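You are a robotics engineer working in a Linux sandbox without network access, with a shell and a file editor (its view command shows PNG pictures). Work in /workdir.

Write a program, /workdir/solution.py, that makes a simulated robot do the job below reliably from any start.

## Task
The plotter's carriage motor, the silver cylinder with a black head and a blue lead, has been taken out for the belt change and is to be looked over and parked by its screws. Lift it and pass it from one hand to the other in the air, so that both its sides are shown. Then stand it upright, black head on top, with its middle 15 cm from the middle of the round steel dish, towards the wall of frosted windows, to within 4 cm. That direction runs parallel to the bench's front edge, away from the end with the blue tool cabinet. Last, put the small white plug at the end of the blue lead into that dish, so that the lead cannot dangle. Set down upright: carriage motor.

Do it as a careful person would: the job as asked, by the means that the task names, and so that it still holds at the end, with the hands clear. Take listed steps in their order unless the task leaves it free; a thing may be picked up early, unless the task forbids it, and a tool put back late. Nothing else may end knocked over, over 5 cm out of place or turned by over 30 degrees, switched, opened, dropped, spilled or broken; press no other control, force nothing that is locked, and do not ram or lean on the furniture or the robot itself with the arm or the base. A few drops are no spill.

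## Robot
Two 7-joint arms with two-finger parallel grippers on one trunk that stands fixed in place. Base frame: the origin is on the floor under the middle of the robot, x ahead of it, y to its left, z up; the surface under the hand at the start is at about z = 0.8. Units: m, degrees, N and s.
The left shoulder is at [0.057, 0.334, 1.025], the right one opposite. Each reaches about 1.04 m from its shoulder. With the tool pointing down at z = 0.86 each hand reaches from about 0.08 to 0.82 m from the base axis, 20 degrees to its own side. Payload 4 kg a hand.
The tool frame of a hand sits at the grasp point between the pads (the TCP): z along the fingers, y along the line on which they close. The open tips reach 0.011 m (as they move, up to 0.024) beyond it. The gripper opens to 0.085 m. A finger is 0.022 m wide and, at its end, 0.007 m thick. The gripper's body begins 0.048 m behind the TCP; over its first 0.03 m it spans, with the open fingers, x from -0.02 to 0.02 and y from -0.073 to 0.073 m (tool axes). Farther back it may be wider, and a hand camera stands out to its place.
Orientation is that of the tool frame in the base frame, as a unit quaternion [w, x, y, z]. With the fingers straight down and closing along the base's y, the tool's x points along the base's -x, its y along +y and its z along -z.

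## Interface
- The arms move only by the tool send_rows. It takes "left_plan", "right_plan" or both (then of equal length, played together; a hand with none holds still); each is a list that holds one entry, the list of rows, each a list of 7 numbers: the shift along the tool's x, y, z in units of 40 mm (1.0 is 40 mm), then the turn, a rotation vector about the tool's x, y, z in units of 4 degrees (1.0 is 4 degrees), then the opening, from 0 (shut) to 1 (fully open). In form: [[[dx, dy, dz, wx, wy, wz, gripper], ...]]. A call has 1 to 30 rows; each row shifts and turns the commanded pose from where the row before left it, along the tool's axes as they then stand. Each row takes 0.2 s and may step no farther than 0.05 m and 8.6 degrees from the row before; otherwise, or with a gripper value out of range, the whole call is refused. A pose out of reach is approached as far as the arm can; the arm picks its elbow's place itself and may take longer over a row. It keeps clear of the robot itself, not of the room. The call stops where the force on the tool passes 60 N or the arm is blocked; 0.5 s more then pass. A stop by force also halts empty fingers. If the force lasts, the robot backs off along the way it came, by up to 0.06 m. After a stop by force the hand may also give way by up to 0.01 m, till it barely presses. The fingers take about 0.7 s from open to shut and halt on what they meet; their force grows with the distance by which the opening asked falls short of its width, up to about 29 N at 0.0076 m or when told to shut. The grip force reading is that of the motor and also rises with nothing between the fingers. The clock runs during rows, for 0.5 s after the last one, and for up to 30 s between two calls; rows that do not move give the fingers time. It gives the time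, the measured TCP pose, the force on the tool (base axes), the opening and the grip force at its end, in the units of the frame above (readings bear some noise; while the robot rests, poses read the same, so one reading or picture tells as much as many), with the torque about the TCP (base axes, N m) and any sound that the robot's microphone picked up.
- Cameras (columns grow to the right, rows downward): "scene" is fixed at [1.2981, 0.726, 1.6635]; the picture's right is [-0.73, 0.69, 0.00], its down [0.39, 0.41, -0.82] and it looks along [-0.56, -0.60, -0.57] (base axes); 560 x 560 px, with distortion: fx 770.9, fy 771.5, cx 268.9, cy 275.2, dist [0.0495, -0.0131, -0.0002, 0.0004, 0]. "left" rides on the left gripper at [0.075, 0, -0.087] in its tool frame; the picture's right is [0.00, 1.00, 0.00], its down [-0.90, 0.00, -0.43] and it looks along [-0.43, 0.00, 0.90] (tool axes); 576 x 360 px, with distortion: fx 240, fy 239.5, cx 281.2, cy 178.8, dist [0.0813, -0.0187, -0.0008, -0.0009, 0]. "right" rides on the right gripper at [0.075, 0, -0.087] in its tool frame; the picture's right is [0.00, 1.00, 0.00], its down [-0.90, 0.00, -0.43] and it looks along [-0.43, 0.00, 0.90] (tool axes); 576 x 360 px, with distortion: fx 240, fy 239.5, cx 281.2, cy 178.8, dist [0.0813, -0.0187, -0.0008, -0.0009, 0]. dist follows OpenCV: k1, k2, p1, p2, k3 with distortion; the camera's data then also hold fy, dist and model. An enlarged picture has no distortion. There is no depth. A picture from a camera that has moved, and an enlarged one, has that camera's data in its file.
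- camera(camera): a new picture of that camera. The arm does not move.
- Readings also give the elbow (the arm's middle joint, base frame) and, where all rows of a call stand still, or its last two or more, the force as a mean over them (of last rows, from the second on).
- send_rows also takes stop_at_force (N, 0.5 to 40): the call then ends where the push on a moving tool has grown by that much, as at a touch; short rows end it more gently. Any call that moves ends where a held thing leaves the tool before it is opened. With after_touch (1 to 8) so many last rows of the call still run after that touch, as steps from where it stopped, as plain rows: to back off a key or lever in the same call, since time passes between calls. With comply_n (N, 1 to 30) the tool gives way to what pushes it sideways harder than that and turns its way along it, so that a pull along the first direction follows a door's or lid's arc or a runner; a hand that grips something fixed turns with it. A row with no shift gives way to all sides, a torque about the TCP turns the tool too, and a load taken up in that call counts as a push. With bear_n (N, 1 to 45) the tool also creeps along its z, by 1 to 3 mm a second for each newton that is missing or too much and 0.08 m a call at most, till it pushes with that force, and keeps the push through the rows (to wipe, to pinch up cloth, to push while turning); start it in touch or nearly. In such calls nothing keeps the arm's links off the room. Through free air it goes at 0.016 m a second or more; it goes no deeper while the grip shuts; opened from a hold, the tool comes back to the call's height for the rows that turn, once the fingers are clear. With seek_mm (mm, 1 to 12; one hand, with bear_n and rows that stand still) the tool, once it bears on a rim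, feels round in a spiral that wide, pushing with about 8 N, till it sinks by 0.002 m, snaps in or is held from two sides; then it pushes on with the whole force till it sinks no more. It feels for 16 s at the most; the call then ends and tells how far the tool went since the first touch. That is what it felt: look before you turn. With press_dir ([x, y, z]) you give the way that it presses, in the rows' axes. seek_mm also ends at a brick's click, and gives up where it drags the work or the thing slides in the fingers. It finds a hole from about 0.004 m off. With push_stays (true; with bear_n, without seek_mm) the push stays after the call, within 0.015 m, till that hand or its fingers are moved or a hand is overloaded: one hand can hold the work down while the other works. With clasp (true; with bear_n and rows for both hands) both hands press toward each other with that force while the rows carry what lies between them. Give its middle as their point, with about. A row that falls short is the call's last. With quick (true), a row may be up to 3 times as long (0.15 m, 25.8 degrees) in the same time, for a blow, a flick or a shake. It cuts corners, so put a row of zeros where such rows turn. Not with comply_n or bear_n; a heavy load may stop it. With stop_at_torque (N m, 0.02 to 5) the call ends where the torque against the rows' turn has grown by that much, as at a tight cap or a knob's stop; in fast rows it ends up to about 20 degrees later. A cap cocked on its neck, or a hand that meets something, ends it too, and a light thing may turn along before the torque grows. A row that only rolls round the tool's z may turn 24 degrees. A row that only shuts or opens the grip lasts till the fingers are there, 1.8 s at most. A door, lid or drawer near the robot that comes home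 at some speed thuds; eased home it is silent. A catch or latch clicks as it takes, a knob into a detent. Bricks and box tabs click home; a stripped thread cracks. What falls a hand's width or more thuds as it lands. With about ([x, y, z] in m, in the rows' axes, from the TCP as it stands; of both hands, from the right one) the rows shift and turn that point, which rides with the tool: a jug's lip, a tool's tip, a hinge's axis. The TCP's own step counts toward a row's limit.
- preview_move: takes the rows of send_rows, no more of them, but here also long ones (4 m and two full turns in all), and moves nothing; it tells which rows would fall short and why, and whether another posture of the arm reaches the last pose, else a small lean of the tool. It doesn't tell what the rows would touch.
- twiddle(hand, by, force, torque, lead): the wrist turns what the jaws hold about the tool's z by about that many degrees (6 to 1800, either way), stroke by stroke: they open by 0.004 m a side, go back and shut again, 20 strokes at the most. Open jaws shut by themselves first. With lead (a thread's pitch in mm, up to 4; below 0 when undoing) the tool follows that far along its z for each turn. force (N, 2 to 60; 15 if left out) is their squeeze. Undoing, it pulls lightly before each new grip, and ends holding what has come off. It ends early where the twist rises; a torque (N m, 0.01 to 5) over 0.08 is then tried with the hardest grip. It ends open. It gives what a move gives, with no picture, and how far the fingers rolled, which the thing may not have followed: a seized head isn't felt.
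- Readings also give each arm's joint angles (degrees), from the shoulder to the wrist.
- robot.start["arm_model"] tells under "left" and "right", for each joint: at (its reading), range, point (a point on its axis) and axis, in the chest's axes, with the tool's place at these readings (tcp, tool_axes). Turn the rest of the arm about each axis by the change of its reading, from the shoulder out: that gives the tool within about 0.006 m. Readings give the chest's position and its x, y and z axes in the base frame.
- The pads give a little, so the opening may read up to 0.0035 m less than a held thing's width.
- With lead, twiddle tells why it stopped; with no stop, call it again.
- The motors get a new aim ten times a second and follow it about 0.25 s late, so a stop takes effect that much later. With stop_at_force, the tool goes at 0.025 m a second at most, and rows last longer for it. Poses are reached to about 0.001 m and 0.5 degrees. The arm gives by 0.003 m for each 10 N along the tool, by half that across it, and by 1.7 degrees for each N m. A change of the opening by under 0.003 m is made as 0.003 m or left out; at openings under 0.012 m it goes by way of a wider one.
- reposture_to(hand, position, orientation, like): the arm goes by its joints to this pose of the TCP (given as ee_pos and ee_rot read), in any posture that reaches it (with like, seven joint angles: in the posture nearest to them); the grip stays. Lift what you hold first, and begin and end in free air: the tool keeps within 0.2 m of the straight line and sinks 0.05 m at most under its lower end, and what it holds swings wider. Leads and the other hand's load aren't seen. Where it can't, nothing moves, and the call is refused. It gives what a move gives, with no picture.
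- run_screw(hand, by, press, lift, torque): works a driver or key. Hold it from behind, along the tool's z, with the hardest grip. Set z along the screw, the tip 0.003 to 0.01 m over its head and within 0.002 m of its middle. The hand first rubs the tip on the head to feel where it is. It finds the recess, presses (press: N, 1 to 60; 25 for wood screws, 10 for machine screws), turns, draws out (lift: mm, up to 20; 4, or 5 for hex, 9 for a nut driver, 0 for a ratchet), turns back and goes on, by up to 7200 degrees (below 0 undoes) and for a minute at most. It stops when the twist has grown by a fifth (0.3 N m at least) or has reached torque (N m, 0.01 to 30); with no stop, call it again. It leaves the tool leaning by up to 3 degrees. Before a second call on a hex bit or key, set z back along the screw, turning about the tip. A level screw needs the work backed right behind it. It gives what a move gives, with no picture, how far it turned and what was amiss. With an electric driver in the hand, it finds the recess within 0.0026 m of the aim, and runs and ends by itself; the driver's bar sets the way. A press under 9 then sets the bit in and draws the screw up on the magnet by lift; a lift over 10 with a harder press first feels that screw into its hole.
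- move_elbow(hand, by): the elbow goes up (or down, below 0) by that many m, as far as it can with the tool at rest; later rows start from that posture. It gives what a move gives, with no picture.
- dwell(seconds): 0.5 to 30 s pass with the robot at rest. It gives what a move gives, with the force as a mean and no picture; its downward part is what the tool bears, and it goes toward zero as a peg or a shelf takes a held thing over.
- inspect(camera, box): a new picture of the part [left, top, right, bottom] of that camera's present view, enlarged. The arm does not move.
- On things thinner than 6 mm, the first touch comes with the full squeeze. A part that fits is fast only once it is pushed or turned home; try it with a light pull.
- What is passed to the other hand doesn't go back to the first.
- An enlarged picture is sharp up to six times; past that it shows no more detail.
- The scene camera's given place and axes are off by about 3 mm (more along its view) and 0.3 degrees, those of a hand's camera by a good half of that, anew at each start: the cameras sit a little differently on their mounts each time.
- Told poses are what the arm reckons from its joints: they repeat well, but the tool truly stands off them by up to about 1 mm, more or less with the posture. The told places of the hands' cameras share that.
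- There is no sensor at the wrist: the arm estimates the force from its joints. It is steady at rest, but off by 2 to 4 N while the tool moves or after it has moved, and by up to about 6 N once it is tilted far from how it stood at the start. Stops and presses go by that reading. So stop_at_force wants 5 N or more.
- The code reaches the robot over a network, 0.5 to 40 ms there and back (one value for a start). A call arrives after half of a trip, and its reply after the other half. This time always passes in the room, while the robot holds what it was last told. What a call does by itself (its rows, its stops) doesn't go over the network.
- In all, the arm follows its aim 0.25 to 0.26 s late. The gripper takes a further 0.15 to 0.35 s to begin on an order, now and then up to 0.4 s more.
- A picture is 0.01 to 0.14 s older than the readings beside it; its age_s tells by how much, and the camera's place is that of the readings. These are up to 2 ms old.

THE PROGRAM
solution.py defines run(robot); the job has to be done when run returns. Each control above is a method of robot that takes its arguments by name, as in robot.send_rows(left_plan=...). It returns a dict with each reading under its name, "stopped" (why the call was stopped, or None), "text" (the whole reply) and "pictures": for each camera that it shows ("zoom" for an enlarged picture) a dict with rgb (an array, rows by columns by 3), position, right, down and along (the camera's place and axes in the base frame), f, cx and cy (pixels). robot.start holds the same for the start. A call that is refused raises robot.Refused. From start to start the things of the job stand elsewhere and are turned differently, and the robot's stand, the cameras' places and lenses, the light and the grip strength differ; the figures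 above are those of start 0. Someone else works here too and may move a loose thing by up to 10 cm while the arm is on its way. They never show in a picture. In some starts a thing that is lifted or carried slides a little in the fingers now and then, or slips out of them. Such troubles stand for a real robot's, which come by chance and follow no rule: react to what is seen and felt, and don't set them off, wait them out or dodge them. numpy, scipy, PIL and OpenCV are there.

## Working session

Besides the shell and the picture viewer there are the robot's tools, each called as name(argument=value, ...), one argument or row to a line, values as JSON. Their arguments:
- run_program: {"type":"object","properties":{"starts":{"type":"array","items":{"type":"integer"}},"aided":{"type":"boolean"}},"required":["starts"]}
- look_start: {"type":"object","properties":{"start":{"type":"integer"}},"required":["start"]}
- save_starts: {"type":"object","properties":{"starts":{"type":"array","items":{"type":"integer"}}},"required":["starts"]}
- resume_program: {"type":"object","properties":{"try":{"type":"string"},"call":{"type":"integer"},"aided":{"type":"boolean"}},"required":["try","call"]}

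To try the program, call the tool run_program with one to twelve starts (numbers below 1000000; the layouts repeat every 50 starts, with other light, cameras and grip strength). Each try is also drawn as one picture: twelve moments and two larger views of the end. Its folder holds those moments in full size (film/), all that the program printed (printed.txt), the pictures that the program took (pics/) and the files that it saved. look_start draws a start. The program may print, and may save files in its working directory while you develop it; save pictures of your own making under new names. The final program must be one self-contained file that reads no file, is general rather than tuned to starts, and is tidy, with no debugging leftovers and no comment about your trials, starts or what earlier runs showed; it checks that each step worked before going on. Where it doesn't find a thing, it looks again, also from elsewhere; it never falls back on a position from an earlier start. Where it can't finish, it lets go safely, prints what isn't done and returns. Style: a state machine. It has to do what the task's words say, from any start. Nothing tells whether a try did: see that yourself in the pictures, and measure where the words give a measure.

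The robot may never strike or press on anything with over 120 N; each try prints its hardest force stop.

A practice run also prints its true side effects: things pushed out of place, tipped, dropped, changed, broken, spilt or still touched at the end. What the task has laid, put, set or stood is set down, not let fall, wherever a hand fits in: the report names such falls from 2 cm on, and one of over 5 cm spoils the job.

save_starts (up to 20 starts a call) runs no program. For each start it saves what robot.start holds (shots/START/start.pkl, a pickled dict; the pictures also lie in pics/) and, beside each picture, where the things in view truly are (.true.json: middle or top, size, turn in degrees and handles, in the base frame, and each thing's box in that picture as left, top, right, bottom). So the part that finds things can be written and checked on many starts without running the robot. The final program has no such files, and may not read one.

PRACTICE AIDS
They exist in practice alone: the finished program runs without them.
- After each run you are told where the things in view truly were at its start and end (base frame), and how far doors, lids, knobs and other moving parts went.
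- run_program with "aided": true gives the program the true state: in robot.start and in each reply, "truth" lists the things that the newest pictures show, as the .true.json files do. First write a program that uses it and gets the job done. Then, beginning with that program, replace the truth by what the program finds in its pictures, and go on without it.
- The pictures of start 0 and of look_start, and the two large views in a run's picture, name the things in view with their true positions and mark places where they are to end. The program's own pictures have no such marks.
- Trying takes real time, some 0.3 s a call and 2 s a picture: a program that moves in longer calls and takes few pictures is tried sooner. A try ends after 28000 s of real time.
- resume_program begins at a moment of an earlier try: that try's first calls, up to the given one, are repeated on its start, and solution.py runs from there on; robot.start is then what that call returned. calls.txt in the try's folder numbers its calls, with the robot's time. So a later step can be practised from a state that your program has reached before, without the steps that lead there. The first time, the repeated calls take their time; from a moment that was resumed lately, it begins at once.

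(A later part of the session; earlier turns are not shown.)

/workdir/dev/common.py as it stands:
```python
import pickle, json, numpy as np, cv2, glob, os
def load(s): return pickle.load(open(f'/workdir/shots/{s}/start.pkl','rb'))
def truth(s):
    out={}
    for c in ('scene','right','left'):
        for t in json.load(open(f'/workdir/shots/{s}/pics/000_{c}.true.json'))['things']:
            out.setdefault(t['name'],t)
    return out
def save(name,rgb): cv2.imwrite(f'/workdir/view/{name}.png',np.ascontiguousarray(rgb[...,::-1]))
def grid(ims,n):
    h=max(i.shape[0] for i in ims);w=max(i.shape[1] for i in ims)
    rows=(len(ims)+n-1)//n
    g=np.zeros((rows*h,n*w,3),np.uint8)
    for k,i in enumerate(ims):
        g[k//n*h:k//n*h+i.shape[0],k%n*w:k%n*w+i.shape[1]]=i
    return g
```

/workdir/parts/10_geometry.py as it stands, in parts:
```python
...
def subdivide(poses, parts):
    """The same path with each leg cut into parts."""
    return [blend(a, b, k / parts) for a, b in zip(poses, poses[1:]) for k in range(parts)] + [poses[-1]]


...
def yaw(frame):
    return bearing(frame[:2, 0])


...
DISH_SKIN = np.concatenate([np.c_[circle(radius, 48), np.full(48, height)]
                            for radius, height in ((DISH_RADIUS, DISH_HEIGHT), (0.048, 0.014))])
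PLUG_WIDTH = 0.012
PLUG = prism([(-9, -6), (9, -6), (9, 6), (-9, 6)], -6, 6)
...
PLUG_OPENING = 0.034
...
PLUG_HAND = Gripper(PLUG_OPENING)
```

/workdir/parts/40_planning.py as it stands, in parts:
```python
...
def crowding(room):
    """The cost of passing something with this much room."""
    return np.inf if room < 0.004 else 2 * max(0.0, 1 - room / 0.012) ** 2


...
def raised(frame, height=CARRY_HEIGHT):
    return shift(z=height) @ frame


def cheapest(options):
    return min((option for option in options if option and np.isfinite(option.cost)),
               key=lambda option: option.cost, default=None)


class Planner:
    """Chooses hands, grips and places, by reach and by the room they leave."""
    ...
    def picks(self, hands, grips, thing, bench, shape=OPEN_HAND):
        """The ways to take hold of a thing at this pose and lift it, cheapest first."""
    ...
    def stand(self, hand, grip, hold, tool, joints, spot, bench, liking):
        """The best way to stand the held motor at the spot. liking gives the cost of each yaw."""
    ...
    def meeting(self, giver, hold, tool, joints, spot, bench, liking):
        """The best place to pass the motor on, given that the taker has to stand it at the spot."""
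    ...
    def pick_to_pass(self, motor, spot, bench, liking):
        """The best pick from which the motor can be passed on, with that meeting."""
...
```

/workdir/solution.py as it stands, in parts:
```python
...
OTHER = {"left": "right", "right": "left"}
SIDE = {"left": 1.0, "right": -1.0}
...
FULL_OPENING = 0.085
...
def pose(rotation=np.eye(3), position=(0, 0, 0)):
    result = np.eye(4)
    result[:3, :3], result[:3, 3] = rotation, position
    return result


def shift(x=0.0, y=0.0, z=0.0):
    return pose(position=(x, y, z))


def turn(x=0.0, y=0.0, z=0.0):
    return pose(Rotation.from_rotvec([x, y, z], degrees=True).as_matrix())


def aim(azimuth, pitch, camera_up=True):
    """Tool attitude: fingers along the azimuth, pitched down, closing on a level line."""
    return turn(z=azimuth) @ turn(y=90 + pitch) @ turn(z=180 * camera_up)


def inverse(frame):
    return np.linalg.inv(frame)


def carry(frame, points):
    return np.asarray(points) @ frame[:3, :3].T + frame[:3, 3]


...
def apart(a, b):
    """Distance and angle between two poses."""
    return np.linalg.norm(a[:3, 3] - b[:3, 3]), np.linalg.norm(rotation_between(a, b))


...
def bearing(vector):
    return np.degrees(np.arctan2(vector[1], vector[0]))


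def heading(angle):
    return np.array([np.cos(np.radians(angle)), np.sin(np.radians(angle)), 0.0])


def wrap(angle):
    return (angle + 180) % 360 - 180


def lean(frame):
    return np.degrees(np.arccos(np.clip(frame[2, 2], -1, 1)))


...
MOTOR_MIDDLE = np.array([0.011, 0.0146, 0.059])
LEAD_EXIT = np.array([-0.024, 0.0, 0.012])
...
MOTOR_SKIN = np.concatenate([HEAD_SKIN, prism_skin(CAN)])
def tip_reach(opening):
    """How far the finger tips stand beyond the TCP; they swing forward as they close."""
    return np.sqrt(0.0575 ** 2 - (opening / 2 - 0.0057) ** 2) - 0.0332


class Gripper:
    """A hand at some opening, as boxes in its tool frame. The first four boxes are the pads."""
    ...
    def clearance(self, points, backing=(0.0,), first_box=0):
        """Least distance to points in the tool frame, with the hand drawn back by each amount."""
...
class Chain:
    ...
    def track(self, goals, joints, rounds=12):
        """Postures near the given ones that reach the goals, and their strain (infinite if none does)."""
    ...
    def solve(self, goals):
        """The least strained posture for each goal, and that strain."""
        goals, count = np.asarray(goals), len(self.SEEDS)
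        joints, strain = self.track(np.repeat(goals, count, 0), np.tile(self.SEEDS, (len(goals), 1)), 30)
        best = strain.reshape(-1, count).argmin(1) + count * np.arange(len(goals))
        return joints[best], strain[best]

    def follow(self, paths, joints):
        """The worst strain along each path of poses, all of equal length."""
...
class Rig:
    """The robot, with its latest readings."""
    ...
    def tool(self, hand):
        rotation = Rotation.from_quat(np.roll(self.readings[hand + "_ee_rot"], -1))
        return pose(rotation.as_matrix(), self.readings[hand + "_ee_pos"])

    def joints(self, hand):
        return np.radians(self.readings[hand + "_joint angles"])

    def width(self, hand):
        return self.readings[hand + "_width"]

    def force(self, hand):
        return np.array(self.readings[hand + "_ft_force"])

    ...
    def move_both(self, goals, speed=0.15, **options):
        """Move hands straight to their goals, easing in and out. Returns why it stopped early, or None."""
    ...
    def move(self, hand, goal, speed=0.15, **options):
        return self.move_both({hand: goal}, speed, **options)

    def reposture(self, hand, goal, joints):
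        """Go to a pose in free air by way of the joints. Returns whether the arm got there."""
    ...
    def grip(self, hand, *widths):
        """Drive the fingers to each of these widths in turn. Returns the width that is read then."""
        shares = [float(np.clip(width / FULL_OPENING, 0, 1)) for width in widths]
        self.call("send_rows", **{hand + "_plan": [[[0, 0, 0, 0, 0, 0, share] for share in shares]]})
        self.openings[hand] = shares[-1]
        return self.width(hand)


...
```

```bash
cd /workdir && df -h . | tail -1 && cat > parts/30_views.py <<'E'

# ------------------------------------------------------------------------------------- pictures

class Lens:
    """Where a camera stands and how it maps the room to pixels."""

    def __init__(self, frame, picture):
        self.frame, self.shape = frame, picture["rgb"].shape[:2]
        self.focal = np.array([picture["f"], picture.get("fy", picture["f"])])
        self.centre = np.array([picture["cx"], picture["cy"]])
        self.radial = picture.get("dist", (0.0, 0.0))[:2]

    @staticmethod
    def frame_of(picture):
        return pose(np.array([picture[axis] for axis in ("right", "down", "along")]).T, picture["position"])

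    def depth(self, points):
        return (points - self.frame[:3, 3]) @ self.frame[:3, 2]

    def project(self, points):
        local = (points - self.frame[:3, 3]) @ self.frame[:3, :3]
        flat = local[..., :2] / np.maximum(local[..., 2:], 0.005)
        square = np.minimum((flat ** 2).sum(-1, keepdims=True), 2.5)
        return flat * (1 + square * (self.radial[0] + square * self.radial[1])) * self.focal + self.centre

    def sample(self, image, points, outside=0):
        """An image's values where it shows these points."""
        pixels = np.rint(self.project(points)).astype(int)
        within = ((pixels >= 0) & (pixels < self.shape[::-1])).all(-1)
        values = image[pixels[..., 1] * within, pixels[..., 0] * within]
        values[~within] = outside
        return values

    def paint(self, canvas, corners, value):
        """Fill the outline of a convex body."""
        pixels = np.rint(np.clip(self.project(corners), -8000, 8000) * 8).astype(np.int32)
        cv2.fillConvexPoly(canvas, cv2.convexHull(pixels), value, shift=3)

    def silhouette(self, bodies):
        canvas = np.zeros(self.shape, np.uint8)
        for corners in bodies:
            if self.depth(corners).min() > 0.002:
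                self.paint(canvas, corners, 1)
        return canvas > 0


class Eyes:
    """Takes pictures and knows which parts of them the hands hide."""

    def __init__(self, rig):
        self.rig, self.samples = rig, rig.readings["pictures"]
        self.mounts = {hand: inverse(rig.tool(hand)) @ Lens.frame_of(self.samples[hand]) for hand in HANDS}

    def hands(self):
        return [carry(self.rig.tool(hand), corners)
                for hand in HANDS for corners in Gripper(min(self.rig.width(hand), FULL_OPENING)).corners]

    def wide(self, camera):
        return View(self.rig.call("camera", camera=camera)["pictures"][camera], self.hands())

    def close_up(self, hand, point, radius):
        """An enlarged view of the ball about the point, or None if the camera cannot see it."""
        lens, hands = Lens(self.rig.tool(hand) @ self.mounts[hand], self.samples[hand]), self.hands()
        if not lens.sample(~lens.silhouette(hands), np.array([point]))[0]:
            return None
        size = np.array(lens.shape[::-1])
        half = size * np.clip(lens.focal[1] * radius / lens.depth(point) / size[1], 1 / 12, 1 / 2)
        middle = np.clip(lens.project(point), half, size - half)
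        box = np.rint([*(middle - half), *(middle + half)]).astype(int).tolist()
        return View(self.rig.call("inspect", camera=hand, box=box)["pictures"]["zoom"], hands)

    def close_ups(self, point, radius, hands=HANDS):
        return [view for view in (self.close_up(hand, point, radius) for hand in hands) if view]
E
cat > dev/rec.py <<'E'

import pickle as _pickle
class Recorder:
    """dev: wraps rig.call, keeps pictures with truth"""
    def __init__(s,rig):
        s.rig=rig;s.inner=rig.call;rig.call=s.call;s.tag='start';s.truth={};s.f=open('rec.pkl','wb');s.log=open('log.txt','w');s.last={}
        s.take(rig.readings)
    def take(s,r):
        if 'truth' in r: s.last={x['name']:x for x in r['truth']};s.truth.update(s.last)
        for cam,p in (r.get('pictures') or {}).items():
            q=dict(p);q['rgb']=cv2.imencode('.png',p['rgb'])[1]
            _pickle.dump(dict(tag=s.tag,cam=cam,pic=q,t=s.rig.readings['t'],tools={h:s.rig.tool(h) for h in HANDS},widths={h:s.rig.width(h) for h in HANDS},truth=dict(s.truth),fresh=list(s.last)),s.f);s.f.flush()
    def call(s,control,**a):
        r=s.inner(control,**a)
        if control in('camera','inspect'): s.take(r)
        if r.get('stopped'): s.say('STOPPED',control,r['stopped'][:150])
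        return r
    def say(s,*a): print('%.1f'%s.rig.readings['t'],s.tag,*a,file=s.log,flush=True)
_MARKS={'left mount screw':(-20.0,-8.0,108),'right mount screw':(18.5,7.5,108),'rear mount screw':(-11,30.5,108)}
def true_motor(t):
    m=t['carriage motor']
    if m['tilt']<1: return shift(*m['centre'])@turn(z=m['yaw'])@shift(*-MOTOR_MIDDLE)
    ax=np.array(t['motor pulley']['axis'],float);ax/=np.linalg.norm(ax);piv=np.array(t['motor pulley']['pivot'])
    d=np.array(m['centre'])-piv;d-=ax*(d@ax);d/=np.linalg.norm(d)
    R=np.column_stack([d,np.cross(ax,d),ax])@turn(z=-bearing(MOTOR_MIDDLE))[:3,:3]
    return pose(R,m['centre'])@shift(*-MOTOR_MIDDLE)
def true_plug(t):
    p=t['motor lead plug'];c=np.array(p['centre']);e=np.array(t['motor lead']['corners'][-1])
    a=p['yaw']
    return shift(*c)@turn(z=bearing(c-e))
E
cat > dev/exp3.py <<'E'

class View(Lens):
    def __init__(s,p,hands): Lens.__init__(s,Lens.frame_of(p),p)
CL=[((.015,.28),(.065,.095,.032)),((.195,.28),(.12,.17,.06)),((.175,-.19),(.025,.125,.014)),((-.025,-.312),(.02,.125,.015)),((.315,.11),(.06,.06,.18)),((.29,0.02),(.08,.08,.06)),((.28,-.17),(.08,.11,.05))]
class TB:
    def __init__(s,b,dish,motor=None): s.b=b;s.dish=dish;s.pts=DISH_SKIN+[*dish,0.8];s.floor=0
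    def hindrance(s,shape,tools):
        P=np.concatenate([carry(T,shape.skin) for T in tools]);H=np.zeros(len(P))-s.floor
        for c,z in CL:
            m=(np.abs(P[:,:2]-s.b[:2]-c)<np.array(z[:2])/2+0.012).all(1);H[m]=np.maximum(H[m],z[2]*1.5+0.005)
        return crowding(min((P[:,2]-0.8-H).min(),shape.clearance(tools,s.pts)))
PARK={h:shift(0.45,SIDE[h]*0.40,1.16)@aim(-SIDE[h]*45,42) for h in HANDS}
OVER={h:shift(0.62,SIDE[h]*0.19,1.14)@aim(-SIDE[h]*22,66) for h in HANDS}
def plug_grips():
    out=[]
    for pitch in (90,75,60,48):
        p=np.radians(pitch);low=tip_reach(PLUG_WIDTH)*np.sin(p)+0.011*np.cos(p)
        for az in (0,180):
            for up in (True,False):
                hold=shift(z=low-0.006+0.002)@aim(az,pitch,up)
                hold=shift(*(-heading(az)*(low-0.006)/np.tan(p)*0.8))@hold
                out.append(Grip(hold,STRAIGHT_WAY,PLUG_HAND,PLUG_WIDTH,0.012-(90-pitch)*5e-5))
    return out
def run(robot):
    rig=Rig(robot);rec=Recorder(rig);eyes=Eyes(rig);pl=Planner(rig.chains);say=rec.say
    def fm(M): return '%s y%d t%d'%(np.round(M[:3,3]*1000).astype(int),yaw(M),lean(M))
    def state(hand=None):
        t=rec.truth;M=true_motor(t);s='M '+fm(M)+' P %s D %s'%(t['motor lead plug']['centre'],t['steel parts dish']['centre'][:2])
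        if hand: s+=' w %.4f Fz %.1f'%(rig.width(hand),rig.force(hand)[2])
        say(s);return M
    def travel(hand,goal,joints=None):
        ch=rig.chains[hand];T=rig.tool(hand)
        if T[2,3]<1.07: rig.move(hand,shift(z=1.08-T[2,3])@T)
        q=ch.solve([goal])[0][0] if joints is None else ch.track(goal[None],joints[None],20)[0][0]
        if not rig.reposture(hand,goal,q): say('REPOSTURE FAILED',hand);rig.move(hand,goal)
    def survey(tag):
        for name,poses in (('park',PARK),('over',OVER)):
            rec.tag=tag+'_'+name;rig.move_both(poses)
            for h in HANDS: eyes.wide(h)
        rec.tag=tag+'_scene';eyes.wide('scene');t=rec.truth
        for nm,r,k in (('carriage motor',0.11,'motor'),('steel parts dish',0.09,'dish'),('motor lead plug',0.07,'plug')):
            rec.tag=tag+'_'+k;eyes.close_ups(np.array(t[nm]['centre']),r)
        rig.move_both(PARK);return state()
    for h in HANDS: travel(h,PARK[h])
    M=survey('s1');t=rec.truth;dish=np.array(t['steel parts dish']['centre'][:2]);spot=dish+(0,0.15)
    B=TB(np.array(t['service bench']['top']),dish);lk=lambda y:(wrap(y-90)/70)**2
    p=pl.pick_to_pass(M,spot,B,lk);a=p.hand;b=OTHER[a];g=p.grip
    say('pick',a,round(bearing(-g.hold[:3,2])%360),round(lean(g.hold)-90))
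    for tries in range(3):
        first=M@g.hold@g.way[0];travel(a,shift(z=max(0,1.08-first[2,3]))@first,p.joints)
        for i,step in enumerate(g.way):
            rec.tag='in%d'%i;rig.move(a,M@g.hold@step,0.1)
            eyes.close_up(a,carry(M,[0,0,0.07]),0.11) or eyes.wide(a)
            if i in(2,4): eyes.close_up(b,carry(M,[0,0,0.1]),0.11)
            M2=state()
            if apart(M,M2)[0]>0.008 or apart(M,M2)[1]>8: break
        else: break
        say('MOVED');print('MOVED at',i,apart(M,M2))
        for step in g.way[:i][::-1]: rig.move(a,M@g.hold@step,0.1)
        travel(a,PARK[a]);M=M2;p=pl.pick_to_pass(M,spot,B,lk);a=p.hand;b=OTHER[a];g=p.grip
    rec.tag='shut';rig.grip(a,0);eyes.wide(a);M=state(a);hold=inverse(M)@rig.tool(a)
    def lost(h):
        if rig.width(h)>0.03: return False
        rec.tag='lost';print('LOST',h,'t',rig.readings['t'],np.round(rig.tool(h)[:3,3],3));rig.call('dwell',seconds=1);eyes.wide(h);eyes.wide('scene');print(fm(state(h)))
        rig.grip(h,0.085)
        for k in HANDS: travel(k,PARK[k])
        survey('lost');return True
    rec.tag='lift';rig.move(a,raised(rig.tool(a)),0.08)
    if lost(a): return
    me=pl.meeting(a,hold,rig.tool(a),rig.joints(a),spot,B,lk)
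    rig.move(a,me.motor@hold,0.1)
    if lost(a): return
    rec.tag='held';eyes.wide(a);eyes.close_up(b,carry(me.motor,[0,0,0.07]),0.11);M=state(a)
    say('slid',fm(inverse(rig.tool(a)@inverse(hold))@M))
    h=me.grip;travel(b,M@h.hold@h.way[0],me.joints)
    if lost(a): return
    for i in (0,2,4):
        rec.tag='take%d'%i;rig.move(b,M@h.hold@h.way[i],0.06);eyes.close_up(b,carry(M,[0,0,0.1]),0.09) or eyes.wide(b);M=state(b);say('off',np.round(apart(rig.tool(b),M@h.hold@h.way[i]),4))
    rec.tag='both';rig.grip(b,0);eyes.wide('scene');state(b);say('forces',rig.force(a),rig.force(b))
    rig.grip(a,0.05,0.05,0.05,0.06,0.07,0.085);rec.tag='given';rig.move(a,rig.tool(a)@shift(z=-0.12),0.08)
    if lost(b): return
    eyes.wide(a);M=state(b);hold=inverse(M)@rig.tool(b);say('inhand',fm(inverse(rig.tool(b)@inverse(h.hold))@M))
    travel(a,PARK[a]);st=pl.stand(b,h,hold,rig.tool(b),rig.joints(b),spot,B,lk)
    rig.move(b,raised(st.motor@hold,0.06),0.1)
    if lost(b): return
    rec.tag='hover';eyes.close_up(a,carry(st.motor,[0,0,0.07]),0.17);eyes.wide(b);M=state(b);hold=inverse(M)@rig.tool(b)
    rig.move(b,raised(st.motor@hold,0.015),0.06)
    if lost(b): return
    rec.tag='down';rig.move(b,raised(st.motor@hold,-0.012),0.025,stop_at_force=5);eyes.wide(b);state(b)
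    rig.grip(b,0.061,0.061,0.061,0.067,0.075,0.085);rig.move(b,rig.tool(b)@shift(z=-0.06),0.08);travel(b,PARK[b])
    M=survey('s2');t=rec.truth;P=true_plug(t);print(a[0],'stood',fm(M),'plug',fm(P));say('lead',t['motor lead']['corners'],t['motor lead plug'])
    B.pts=np.concatenate([B.pts,carry(M,MOTOR_SKIN)]);B.floor=0.012
    ps=pl.picks(HANDS,plug_grips(),P,B,PLUG_HAND)
    if not ps: print('NO PLUG GRIP');return
    p=min(ps,key=lambda q:q.cost+(q.hand!=b)*0.5);c=p.hand;g=p.grip;say('plug pick',c,round(180-lean(g.hold)),round(p.cost,2))
    first=P@g.hold@g.way[0];travel(c,shift(z=max(0,1.08-first[2,3]))@first,p.joints);rig.grip(c,PLUG_OPENING)
    for i in (0,2,4):
        rec.tag='plug%d'%i;rig.move(c,P@g.hold@g.way[i],0.1);eyes.close_up(c,P[:3,3],0.05) or eyes.wide(c);P2=true_plug(rec.truth)
        if apart(P,P2)[0]>0.005: print('PLUG MOVED',i,apart(P,P2))
    rec.tag='plugshut';rig.grip(c,0);eyes.wide(c);state(c);rig.move(c,raised(rig.tool(c),0.06),0.08);state(c)
    opts=[]
    for ty in range(0,360,15):
        Q=shift(dish[0],dish[1],0.8+0.018)@turn(z=ty);T=Q@g.hold
        path=subdivide([rig.tool(c),raised(T,0.045)],4)+[T]
        cost=rig.chains[c].follow([path],rig.joints(c)[None])[0]+B.hindrance(PLUG_HAND,path)+(wrap(ty-bearing(dish-M[:2,3]))/60)**2
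        opts.append(Stand(cost,Q))
    o=cheapest(opts)
    if o is None: print('NO LAY');return
    T=o.motor@g.hold;rig.move(c,raised(T,0.045),0.08);rec.tag='plugover';eyes.wide(c);state(c)
    rig.move(c,T,0.025,stop_at_force=6);rec.tag='plugdown';eyes.wide(c);state(c);rig.grip(c,0.02,0.02,0.026);rig.move(c,raised(T,0.05),0.06);rec.tag='plugleft';eyes.wide(c);state(c)
    rig.grip(c,0.085);travel(c,PARK[c]);M=survey('s3');print('end',fm(M),'plug-dish',np.round(np.array(rec.truth['motor lead plug']['centre'])-[*dish,0.8],3),'t',rig.readings['t'])
E
cat parts/10* parts/20* parts/30_views.py parts/40* dev/rec.py dev/exp3.py > solution.py && python -c "import ast;ast.parse(open('solution.py').read())" && python - <<'E'
import sys;sys.path.insert(0,'dev')
from common import *
t=truth(1);print(t['motor pulley'],t['motor lead'])
E
```

```text
/dev/vda        252G  1.6G   80G   2% /
{'name': 'motor pulley', 'centre': [0.734, -0.038, 0.92], 'moves': 'turns', 'axis': [0.0, 0.0, 1.0], 'pivot': [0.734, -0.038, 0.92], 'now': -0.0, 'shut_open': [0.0, 360.0], 'box': [121, 327, 140, 353]} {'name': 'motor lead', 'centre': [0.642, 0.014, 0.803], 'corners': [[0.715, -0.021, 0.812], [0.68, 0.063, 0.802], [0.555, -0.046, 0.804], [0.553, -0.054, 0.805]], 'top_z': 0.812, 'box': [165, 333, 268, 446]}
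```

run_program(
  starts=[1,0],
  aided=true,
)

```text
start 1: the program ran to its end; ended at 129 s after 73 calls; force stops 0; side effects: none; picture: runs/008_start1/film.png
truly, at the start (base frame, m): carriage motor middle [0.751, -0.034, 0.859], turned -42.0 degrees; service bench top [0.72, 0.02, 0.8], turned -90.0 degrees; motor lead plug middle [0.547, -0.06, 0.806], turned 138.0 degrees; steel parts dish middle [0.58, -0.13, 0.813], turned -90.0 degrees; cover screw middle [0.57, -0.133, 0.807], turned -135.0 degrees; cover screw middle [0.59, -0.149, 0.807], turned 100.0 degrees; star screwdriver middle [0.534, -0.4, 0.813], turned -90.0 degrees; cover screw middle [0.589, -0.108, 0.807], turned -130.0 degrees; foam swab middle [0.695, -0.292, 0.806], turned -87.0 degrees; left mount screw middle [0.714, -0.028, 0.908], turned -42.0 degrees; motor pulley middle [0.734, -0.038, 0.92], turned to -0.0 degrees (shut 0.0, open 360.0); right mount screw middle [0.752, -0.045, 0.908], turned -42.0 degrees; felt oiler middle [0.678, -0.455, 0.807], turned -87.0 degrees; motor lead middle [0.642, 0.014, 0.803]; rear mount screw middle [0.744, -0.006, 0.908], turned -42.0 degrees; right bench drawer middle [0.559, -0.401, 0.691], slid to 0.0 (shut 0.0, open 0.33)
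truly, at the end (base frame, m): carriage motor middle [0.573, 0.025, 0.859], turned 90.0 degrees; service bench top [0.72, 0.02, 0.8], turned -90.0 degrees; motor lead plug middle [0.54, -0.085, 0.806], turned -159.0 degrees; steel parts dish middle [0.58, -0.13, 0.813], turned -90.0 degrees; star screwdriver middle [0.534, -0.4, 0.813], turned -90.0 degrees; felt oiler middle [0.678, -0.455, 0.807], turned -87.0 degrees; foam swab middle [0.695, -0.292, 0.806], turned -87.0 degrees; tension spring middle [0.534, 0.039, 0.912], turned 90.0 degrees
truly, parts that move: motor pulley turns from 0 (shut) to 360 (open) degrees: -0 at the start, -0 to -0 on the way, -0 at the end; right bench drawer slides from 0 (shut) to 330 (open) mm: 0 at the start, 0 to 0 on the way, 0 at the end; volts dial turns from 0 (shut) to 240 (open) degrees: 0 at the start, 0 to 0 on the way, 0 at the end; middle bench drawer slides from 0 (shut) to 330 (open) mm: 0 at the start, 0 to 0 on the way, 0 at the end
r stood [588  14 800] y89 t0 plug [540 -85 806] y-66 t0
NO PLUG GRIP

start 0: the program ran to its end; ended at 187 s after 106 calls; force stops 0; side effects: none; picture: runs/008_start0/film.png
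truly, at the start (base frame, m): carriage motor middle [0.737, 0.006, 0.859], turned 117.0 degrees; service bench top [0.67, 0.02, 0.8], turned -90.0 degrees; motor lead plug middle [0.936, -0.045, 0.806], turned -63.0 degrees; steel parts dish middle [0.53, -0.13, 0.813], turned -90.0 degrees; sponge middle [0.685, 0.3, 0.816]; cover screw middle [0.52, -0.133, 0.807], turned -135.0 degrees; cover screw middle [0.54, -0.149, 0.807], turned 100.0 degrees; cover screw middle [0.539, -0.108, 0.807], turned -130.0 degrees; tension spring middle [0.696, 0.0, 0.912], turned 117.0 degrees; motor pulley middle [0.754, 0.003, 0.92], turned to 0.0 degrees (shut 0.0, open 360.0); star screwdriver middle [0.484, -0.4, 0.813], turned -90.0 degrees; volts dial middle [0.844, 0.305, 0.861], turned to 0.0 degrees (shut 0.0, open 240.0); foam swab middle [0.645, -0.292, 0.806], turned -87.0 degrees; tester power switch middle [0.839, 0.361, 0.855], turned to -12.0 degrees (shut -12.0, open 12.0); middle bench drawer middle [0.51, 0.02, 0.691], slid to 0.0 (shut 0.0, open 0.33); motor tester middle [0.865, 0.3, 0.829], turned -90.0 degrees
truly, at the end (base frame, m): carriage motor middle [0.524, 0.025, 0.859], turned 90.0 degrees; service bench top [0.67, 0.02, 0.8], turned -90.0 degrees; motor lead plug middle [0.529, -0.147, 0.813], turned 170.0 degrees; steel parts dish middle [0.53, -0.13, 0.813], turned -90.0 degrees; star screwdriver middle [0.484, -0.4, 0.813], turned -90.0 degrees; felt oiler middle [0.628, -0.455, 0.807], turned -87.0 degrees; foam swab middle [0.645, -0.292, 0.806], turned -87.0 degrees; sponge middle [0.685, 0.3, 0.816]; tension spring middle [0.485, 0.039, 0.912], turned 90.0 degrees; cover screw middle [0.541, -0.15, 0.807], turned 108.0 degrees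; cover screw middle [0.52, -0.133, 0.807], turned -135.0 degrees
truly, parts that move: motor pulley turns from 0 (shut) to 360 (open) degrees: 0 at the start, 0 to 0 on the way, 0 at the end; volts dial turns from 0 (shut) to 240 (open) degrees: 0 at the start, 0 to 0 on the way, 0 at the end; tester power switch turns from -12 (shut) to 12 (open) degrees: -12 at the start, -12 to -12 on the way, -12 at the end; middle bench drawer slides from 0 (shut) to 330 (open) mm: 0 at the start, 0 to 0 on the way, 0 at the end
l stood [539  14 800] y89 t0 plug [683 -32 806] y7 t0
end [539  14 800] y89 t0 plug-dish [-0.001 -0.017  0.013] t 187.4
```

```bash
cd /workdir && cut -c1-170 runs/008_start0/log.txt; grep -E "slid|inhand|forces|lead|STOP" runs/008_start1/log.txt | cut -c1-330
```

```text
38.0 s1_plug M [755   3 800] y117 t0 P [0.936, -0.045, 0.806] D [0.53, -0.13]
38.0 s1_plug pick left 20 18
47.3 in0 M [755   3 800] y117 t0 P [0.936, -0.045, 0.806] D [0.53, -0.13]
49.1 in1 M [755   3 800] y117 t0 P [0.936, -0.045, 0.806] D [0.53, -0.13]
50.9 in2 M [755   3 800] y117 t0 P [0.936, -0.045, 0.806] D [0.53, -0.13]
52.5 in3 M [755   3 800] y117 t0 P [0.936, -0.045, 0.806] D [0.53, -0.13]
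53.9 in4 M [755   3 800] y117 t0 P [0.936, -0.045, 0.806] D [0.53, -0.13]
56.0 shut M [755   3 800] y117 t0 P [0.936, -0.045, 0.806] D [0.53, -0.13] w 0.0476 Fz 1.9
62.0 held M [561  68 871] y90 t19 P [0.71, -0.033, 0.806] D [0.53, -0.13] w 0.0472 Fz -5.7
62.0 held slid [ 14   4 -30] y-2 t12
71.6 take0 M [561  67 871] y90 t19 P [0.709, -0.033, 0.806] D [0.53, -0.13] w 0.0852 Fz -2.3
71.6 take0 off [0.0016 0.3119]
73.6 take2 M [561  67 871] y90 t19 P [0.709, -0.033, 0.806] D [0.53, -0.13] w 0.0852 Fz -1.0
73.6 take2 off [0.0013 0.4307]
75.3 take4 M [561  67 871] y90 t19 P [0.709, -0.033, 0.806] D [0.53, -0.13] w 0.0852 Fz -3.2
75.3 take4 off [0.0006 0.1709]
77.2 both M [561  69 870] y89 t19 P [0.709, -0.033, 0.806] D [0.53, -0.13] w 0.0595 Fz -0.1
77.2 both forces [ 0.3  2.1 -7.6] [ 0.5 -1.2 -0.1]
82.3 given M [545  76 870] y95 t22 P [0.695, -0.03, 0.806] D [0.53, -0.13] w 0.0592 Fz -0.6
82.3 given inhand [ 9 17 -2] y4 t10
89.7 hover M [536  14 861] y86 t0 P [0.683, -0.032, 0.806] D [0.53, -0.13] w 0.0592 Fz 0.1
93.5 down STOPPED send_rows stopped in row 7 (right hand): the force on the tool changed by as much as was asked; the commanded pose now lies on the row's line, as far al
93.5 down M [539  14 800] y89 t0 P [0.683, -0.032, 0.806] D [0.53, -0.13] w 0.0592 Fz -0.1
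118.7 s2_plug M [539  14 800] y89 t0 P [0.683, -0.032, 0.806] D [0.53, -0.13]
118.7 s2_plug lead [[0.671, -0.043, 0.804], [0.675, -0.037, 0.805], [0.504, -0.048, 0.807], [0.501, -0.055, 0.82]] {'name': 'motor lead plug', 'centre': [0.683, -0.032, 0
118.7 s2_plug plug pick right 15 0.02
146.4 plugshut M [539  14 800] y89 t0 P [0.687, -0.03, 0.806] D [0.53, -0.13] w 0.0120 Fz -1.6
148.2 plugshut M [539  14 800] y89 t0 P [0.687, -0.03, 0.806] D [0.53, -0.13] w 0.0120 Fz -1.7
153.8 plugover M [539  14 800] y89 t0 P [0.529, -0.135, 0.862] D [0.53, -0.13] w 0.0120 Fz -1.8
156.6 plugdown M [539  14 800] y89 t0 P [0.53, -0.133, 0.817] D [0.53, -0.13] w 0.0120 Fz 0.1
160.4 plugleft M [539  14 800] y89 t0 P [0.529, -0.147, 0.813] D [0.53, -0.13] w 0.0260 Fz -0.5
187.4 s3_plug M [539  14 800] y89 t0 P [0.529, -0.147, 0.813] D [0.53, -0.13]
65.2 held slid [ 1  0 -1] y3 t0
83.7 both forces [  0.9  -5.6 -11.9] [-0.5  3.4 -1. ]
88.8 given inhand [ 0 -2 -2] y2 t0
104.4 down STOPPED send_rows stopped in row 8 (left hand): the force on the tool changed by as much as was asked; the commanded pose now lies on the row's line, as far along as th
129.0 s2_plug lead [[0.584, -0.025, 0.809], [0.546, 0.045, 0.806], [0.51, 0.043, 0.802], [0.536, -0.076, 0.805]] {'name': 'motor lead plug', 'centre': [0.54, -0.085, 0.806], 'size': [0.012, 0.012, 0.018], 'yaw': -159.0, 'tilt': 90, 'foot_top_z': [0.8, 0.812]}
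```

View /workdir/runs/008_start0/film.png

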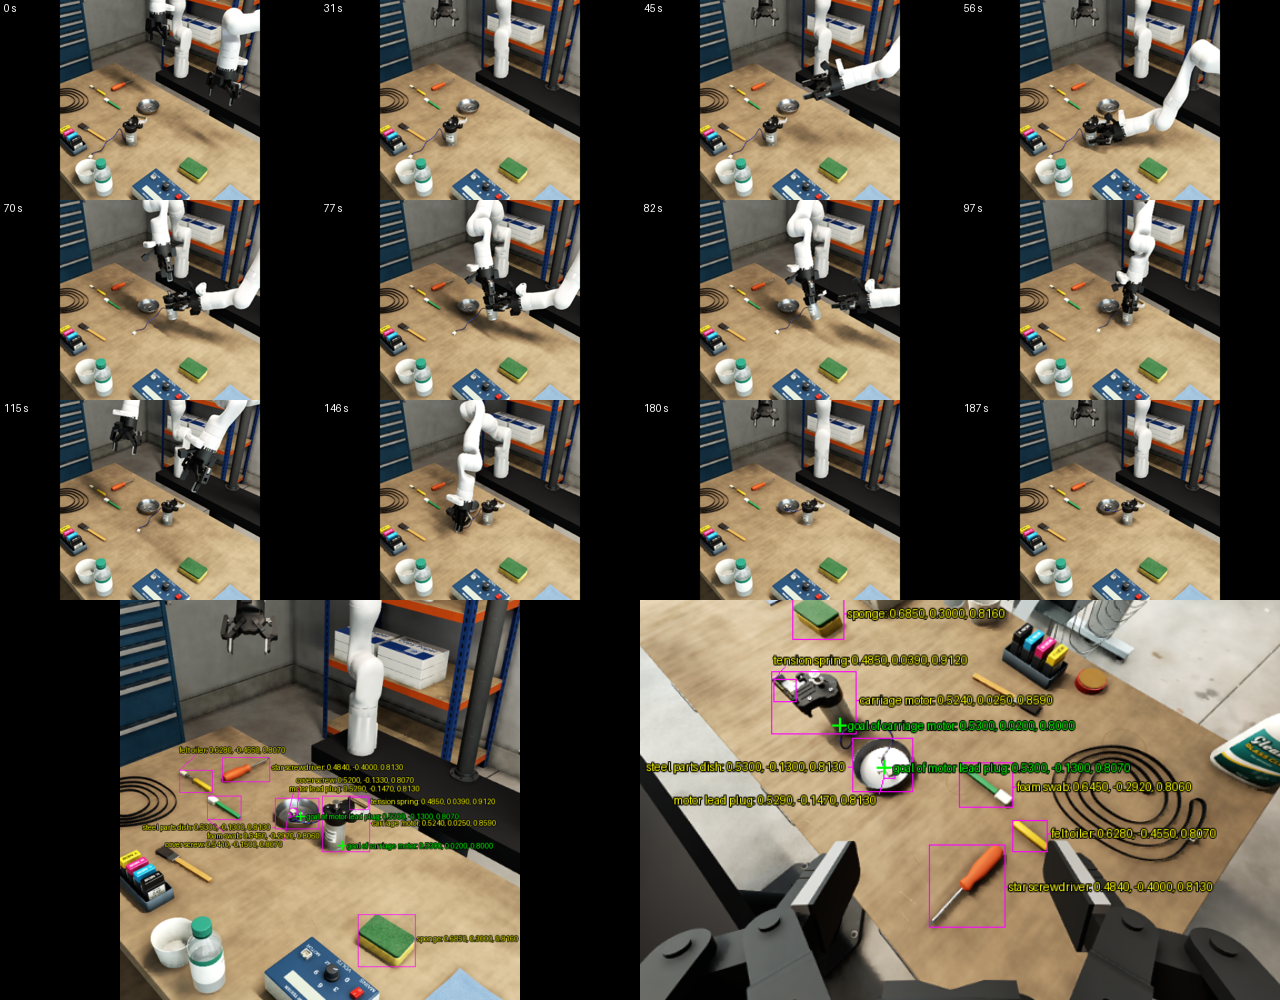

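```bash
cd /workdir && python - <<'E'
p='dev/exp3.py';s=open(p).read()
s=s.replace('''    rig.move(a,me.motor@hold,0.1)
''','''    if HIGH:
        ex=carry(turn(z=yaw(me.motor)),LEAD_EXIT)*2;P0=spot+(0.17,-0.03)-ex[:2]
        hang=shift(P0[0],P0[1],0.8)@turn(z=yaw(me.motor))
        for k,W in enumerate((raised(rig.tool(a),0.22),raised(hang@hold,0.33),raised(hang@hold,0.24))):
            rec.tag='hang%d'%k;rig.move(a,W,0.1)
            if lost(a): return
            eyes.wide(a);M=state(a);say('slid',fm(inverse(rig.tool(a)@inverse(hold))@M))
    rig.move(a,me.motor@hold,0.1)
''')
s=s.replace("def run(robot):","HIGH=True\ndef run(robot):").replace("wrap(y-90)/70","wrap(y-100)/70")
s=s.replace("print(a[0],'stood',fm(M),'plug',fm(P))","print(a[0],'plug-goal',fm(shift(*-spot)@P))")
open(p,'w').write(s)
E
cat parts/10* parts/20* parts/30_views.py parts/40* dev/rec.py dev/exp3.py > solution.py
```

```text
(no output)
```

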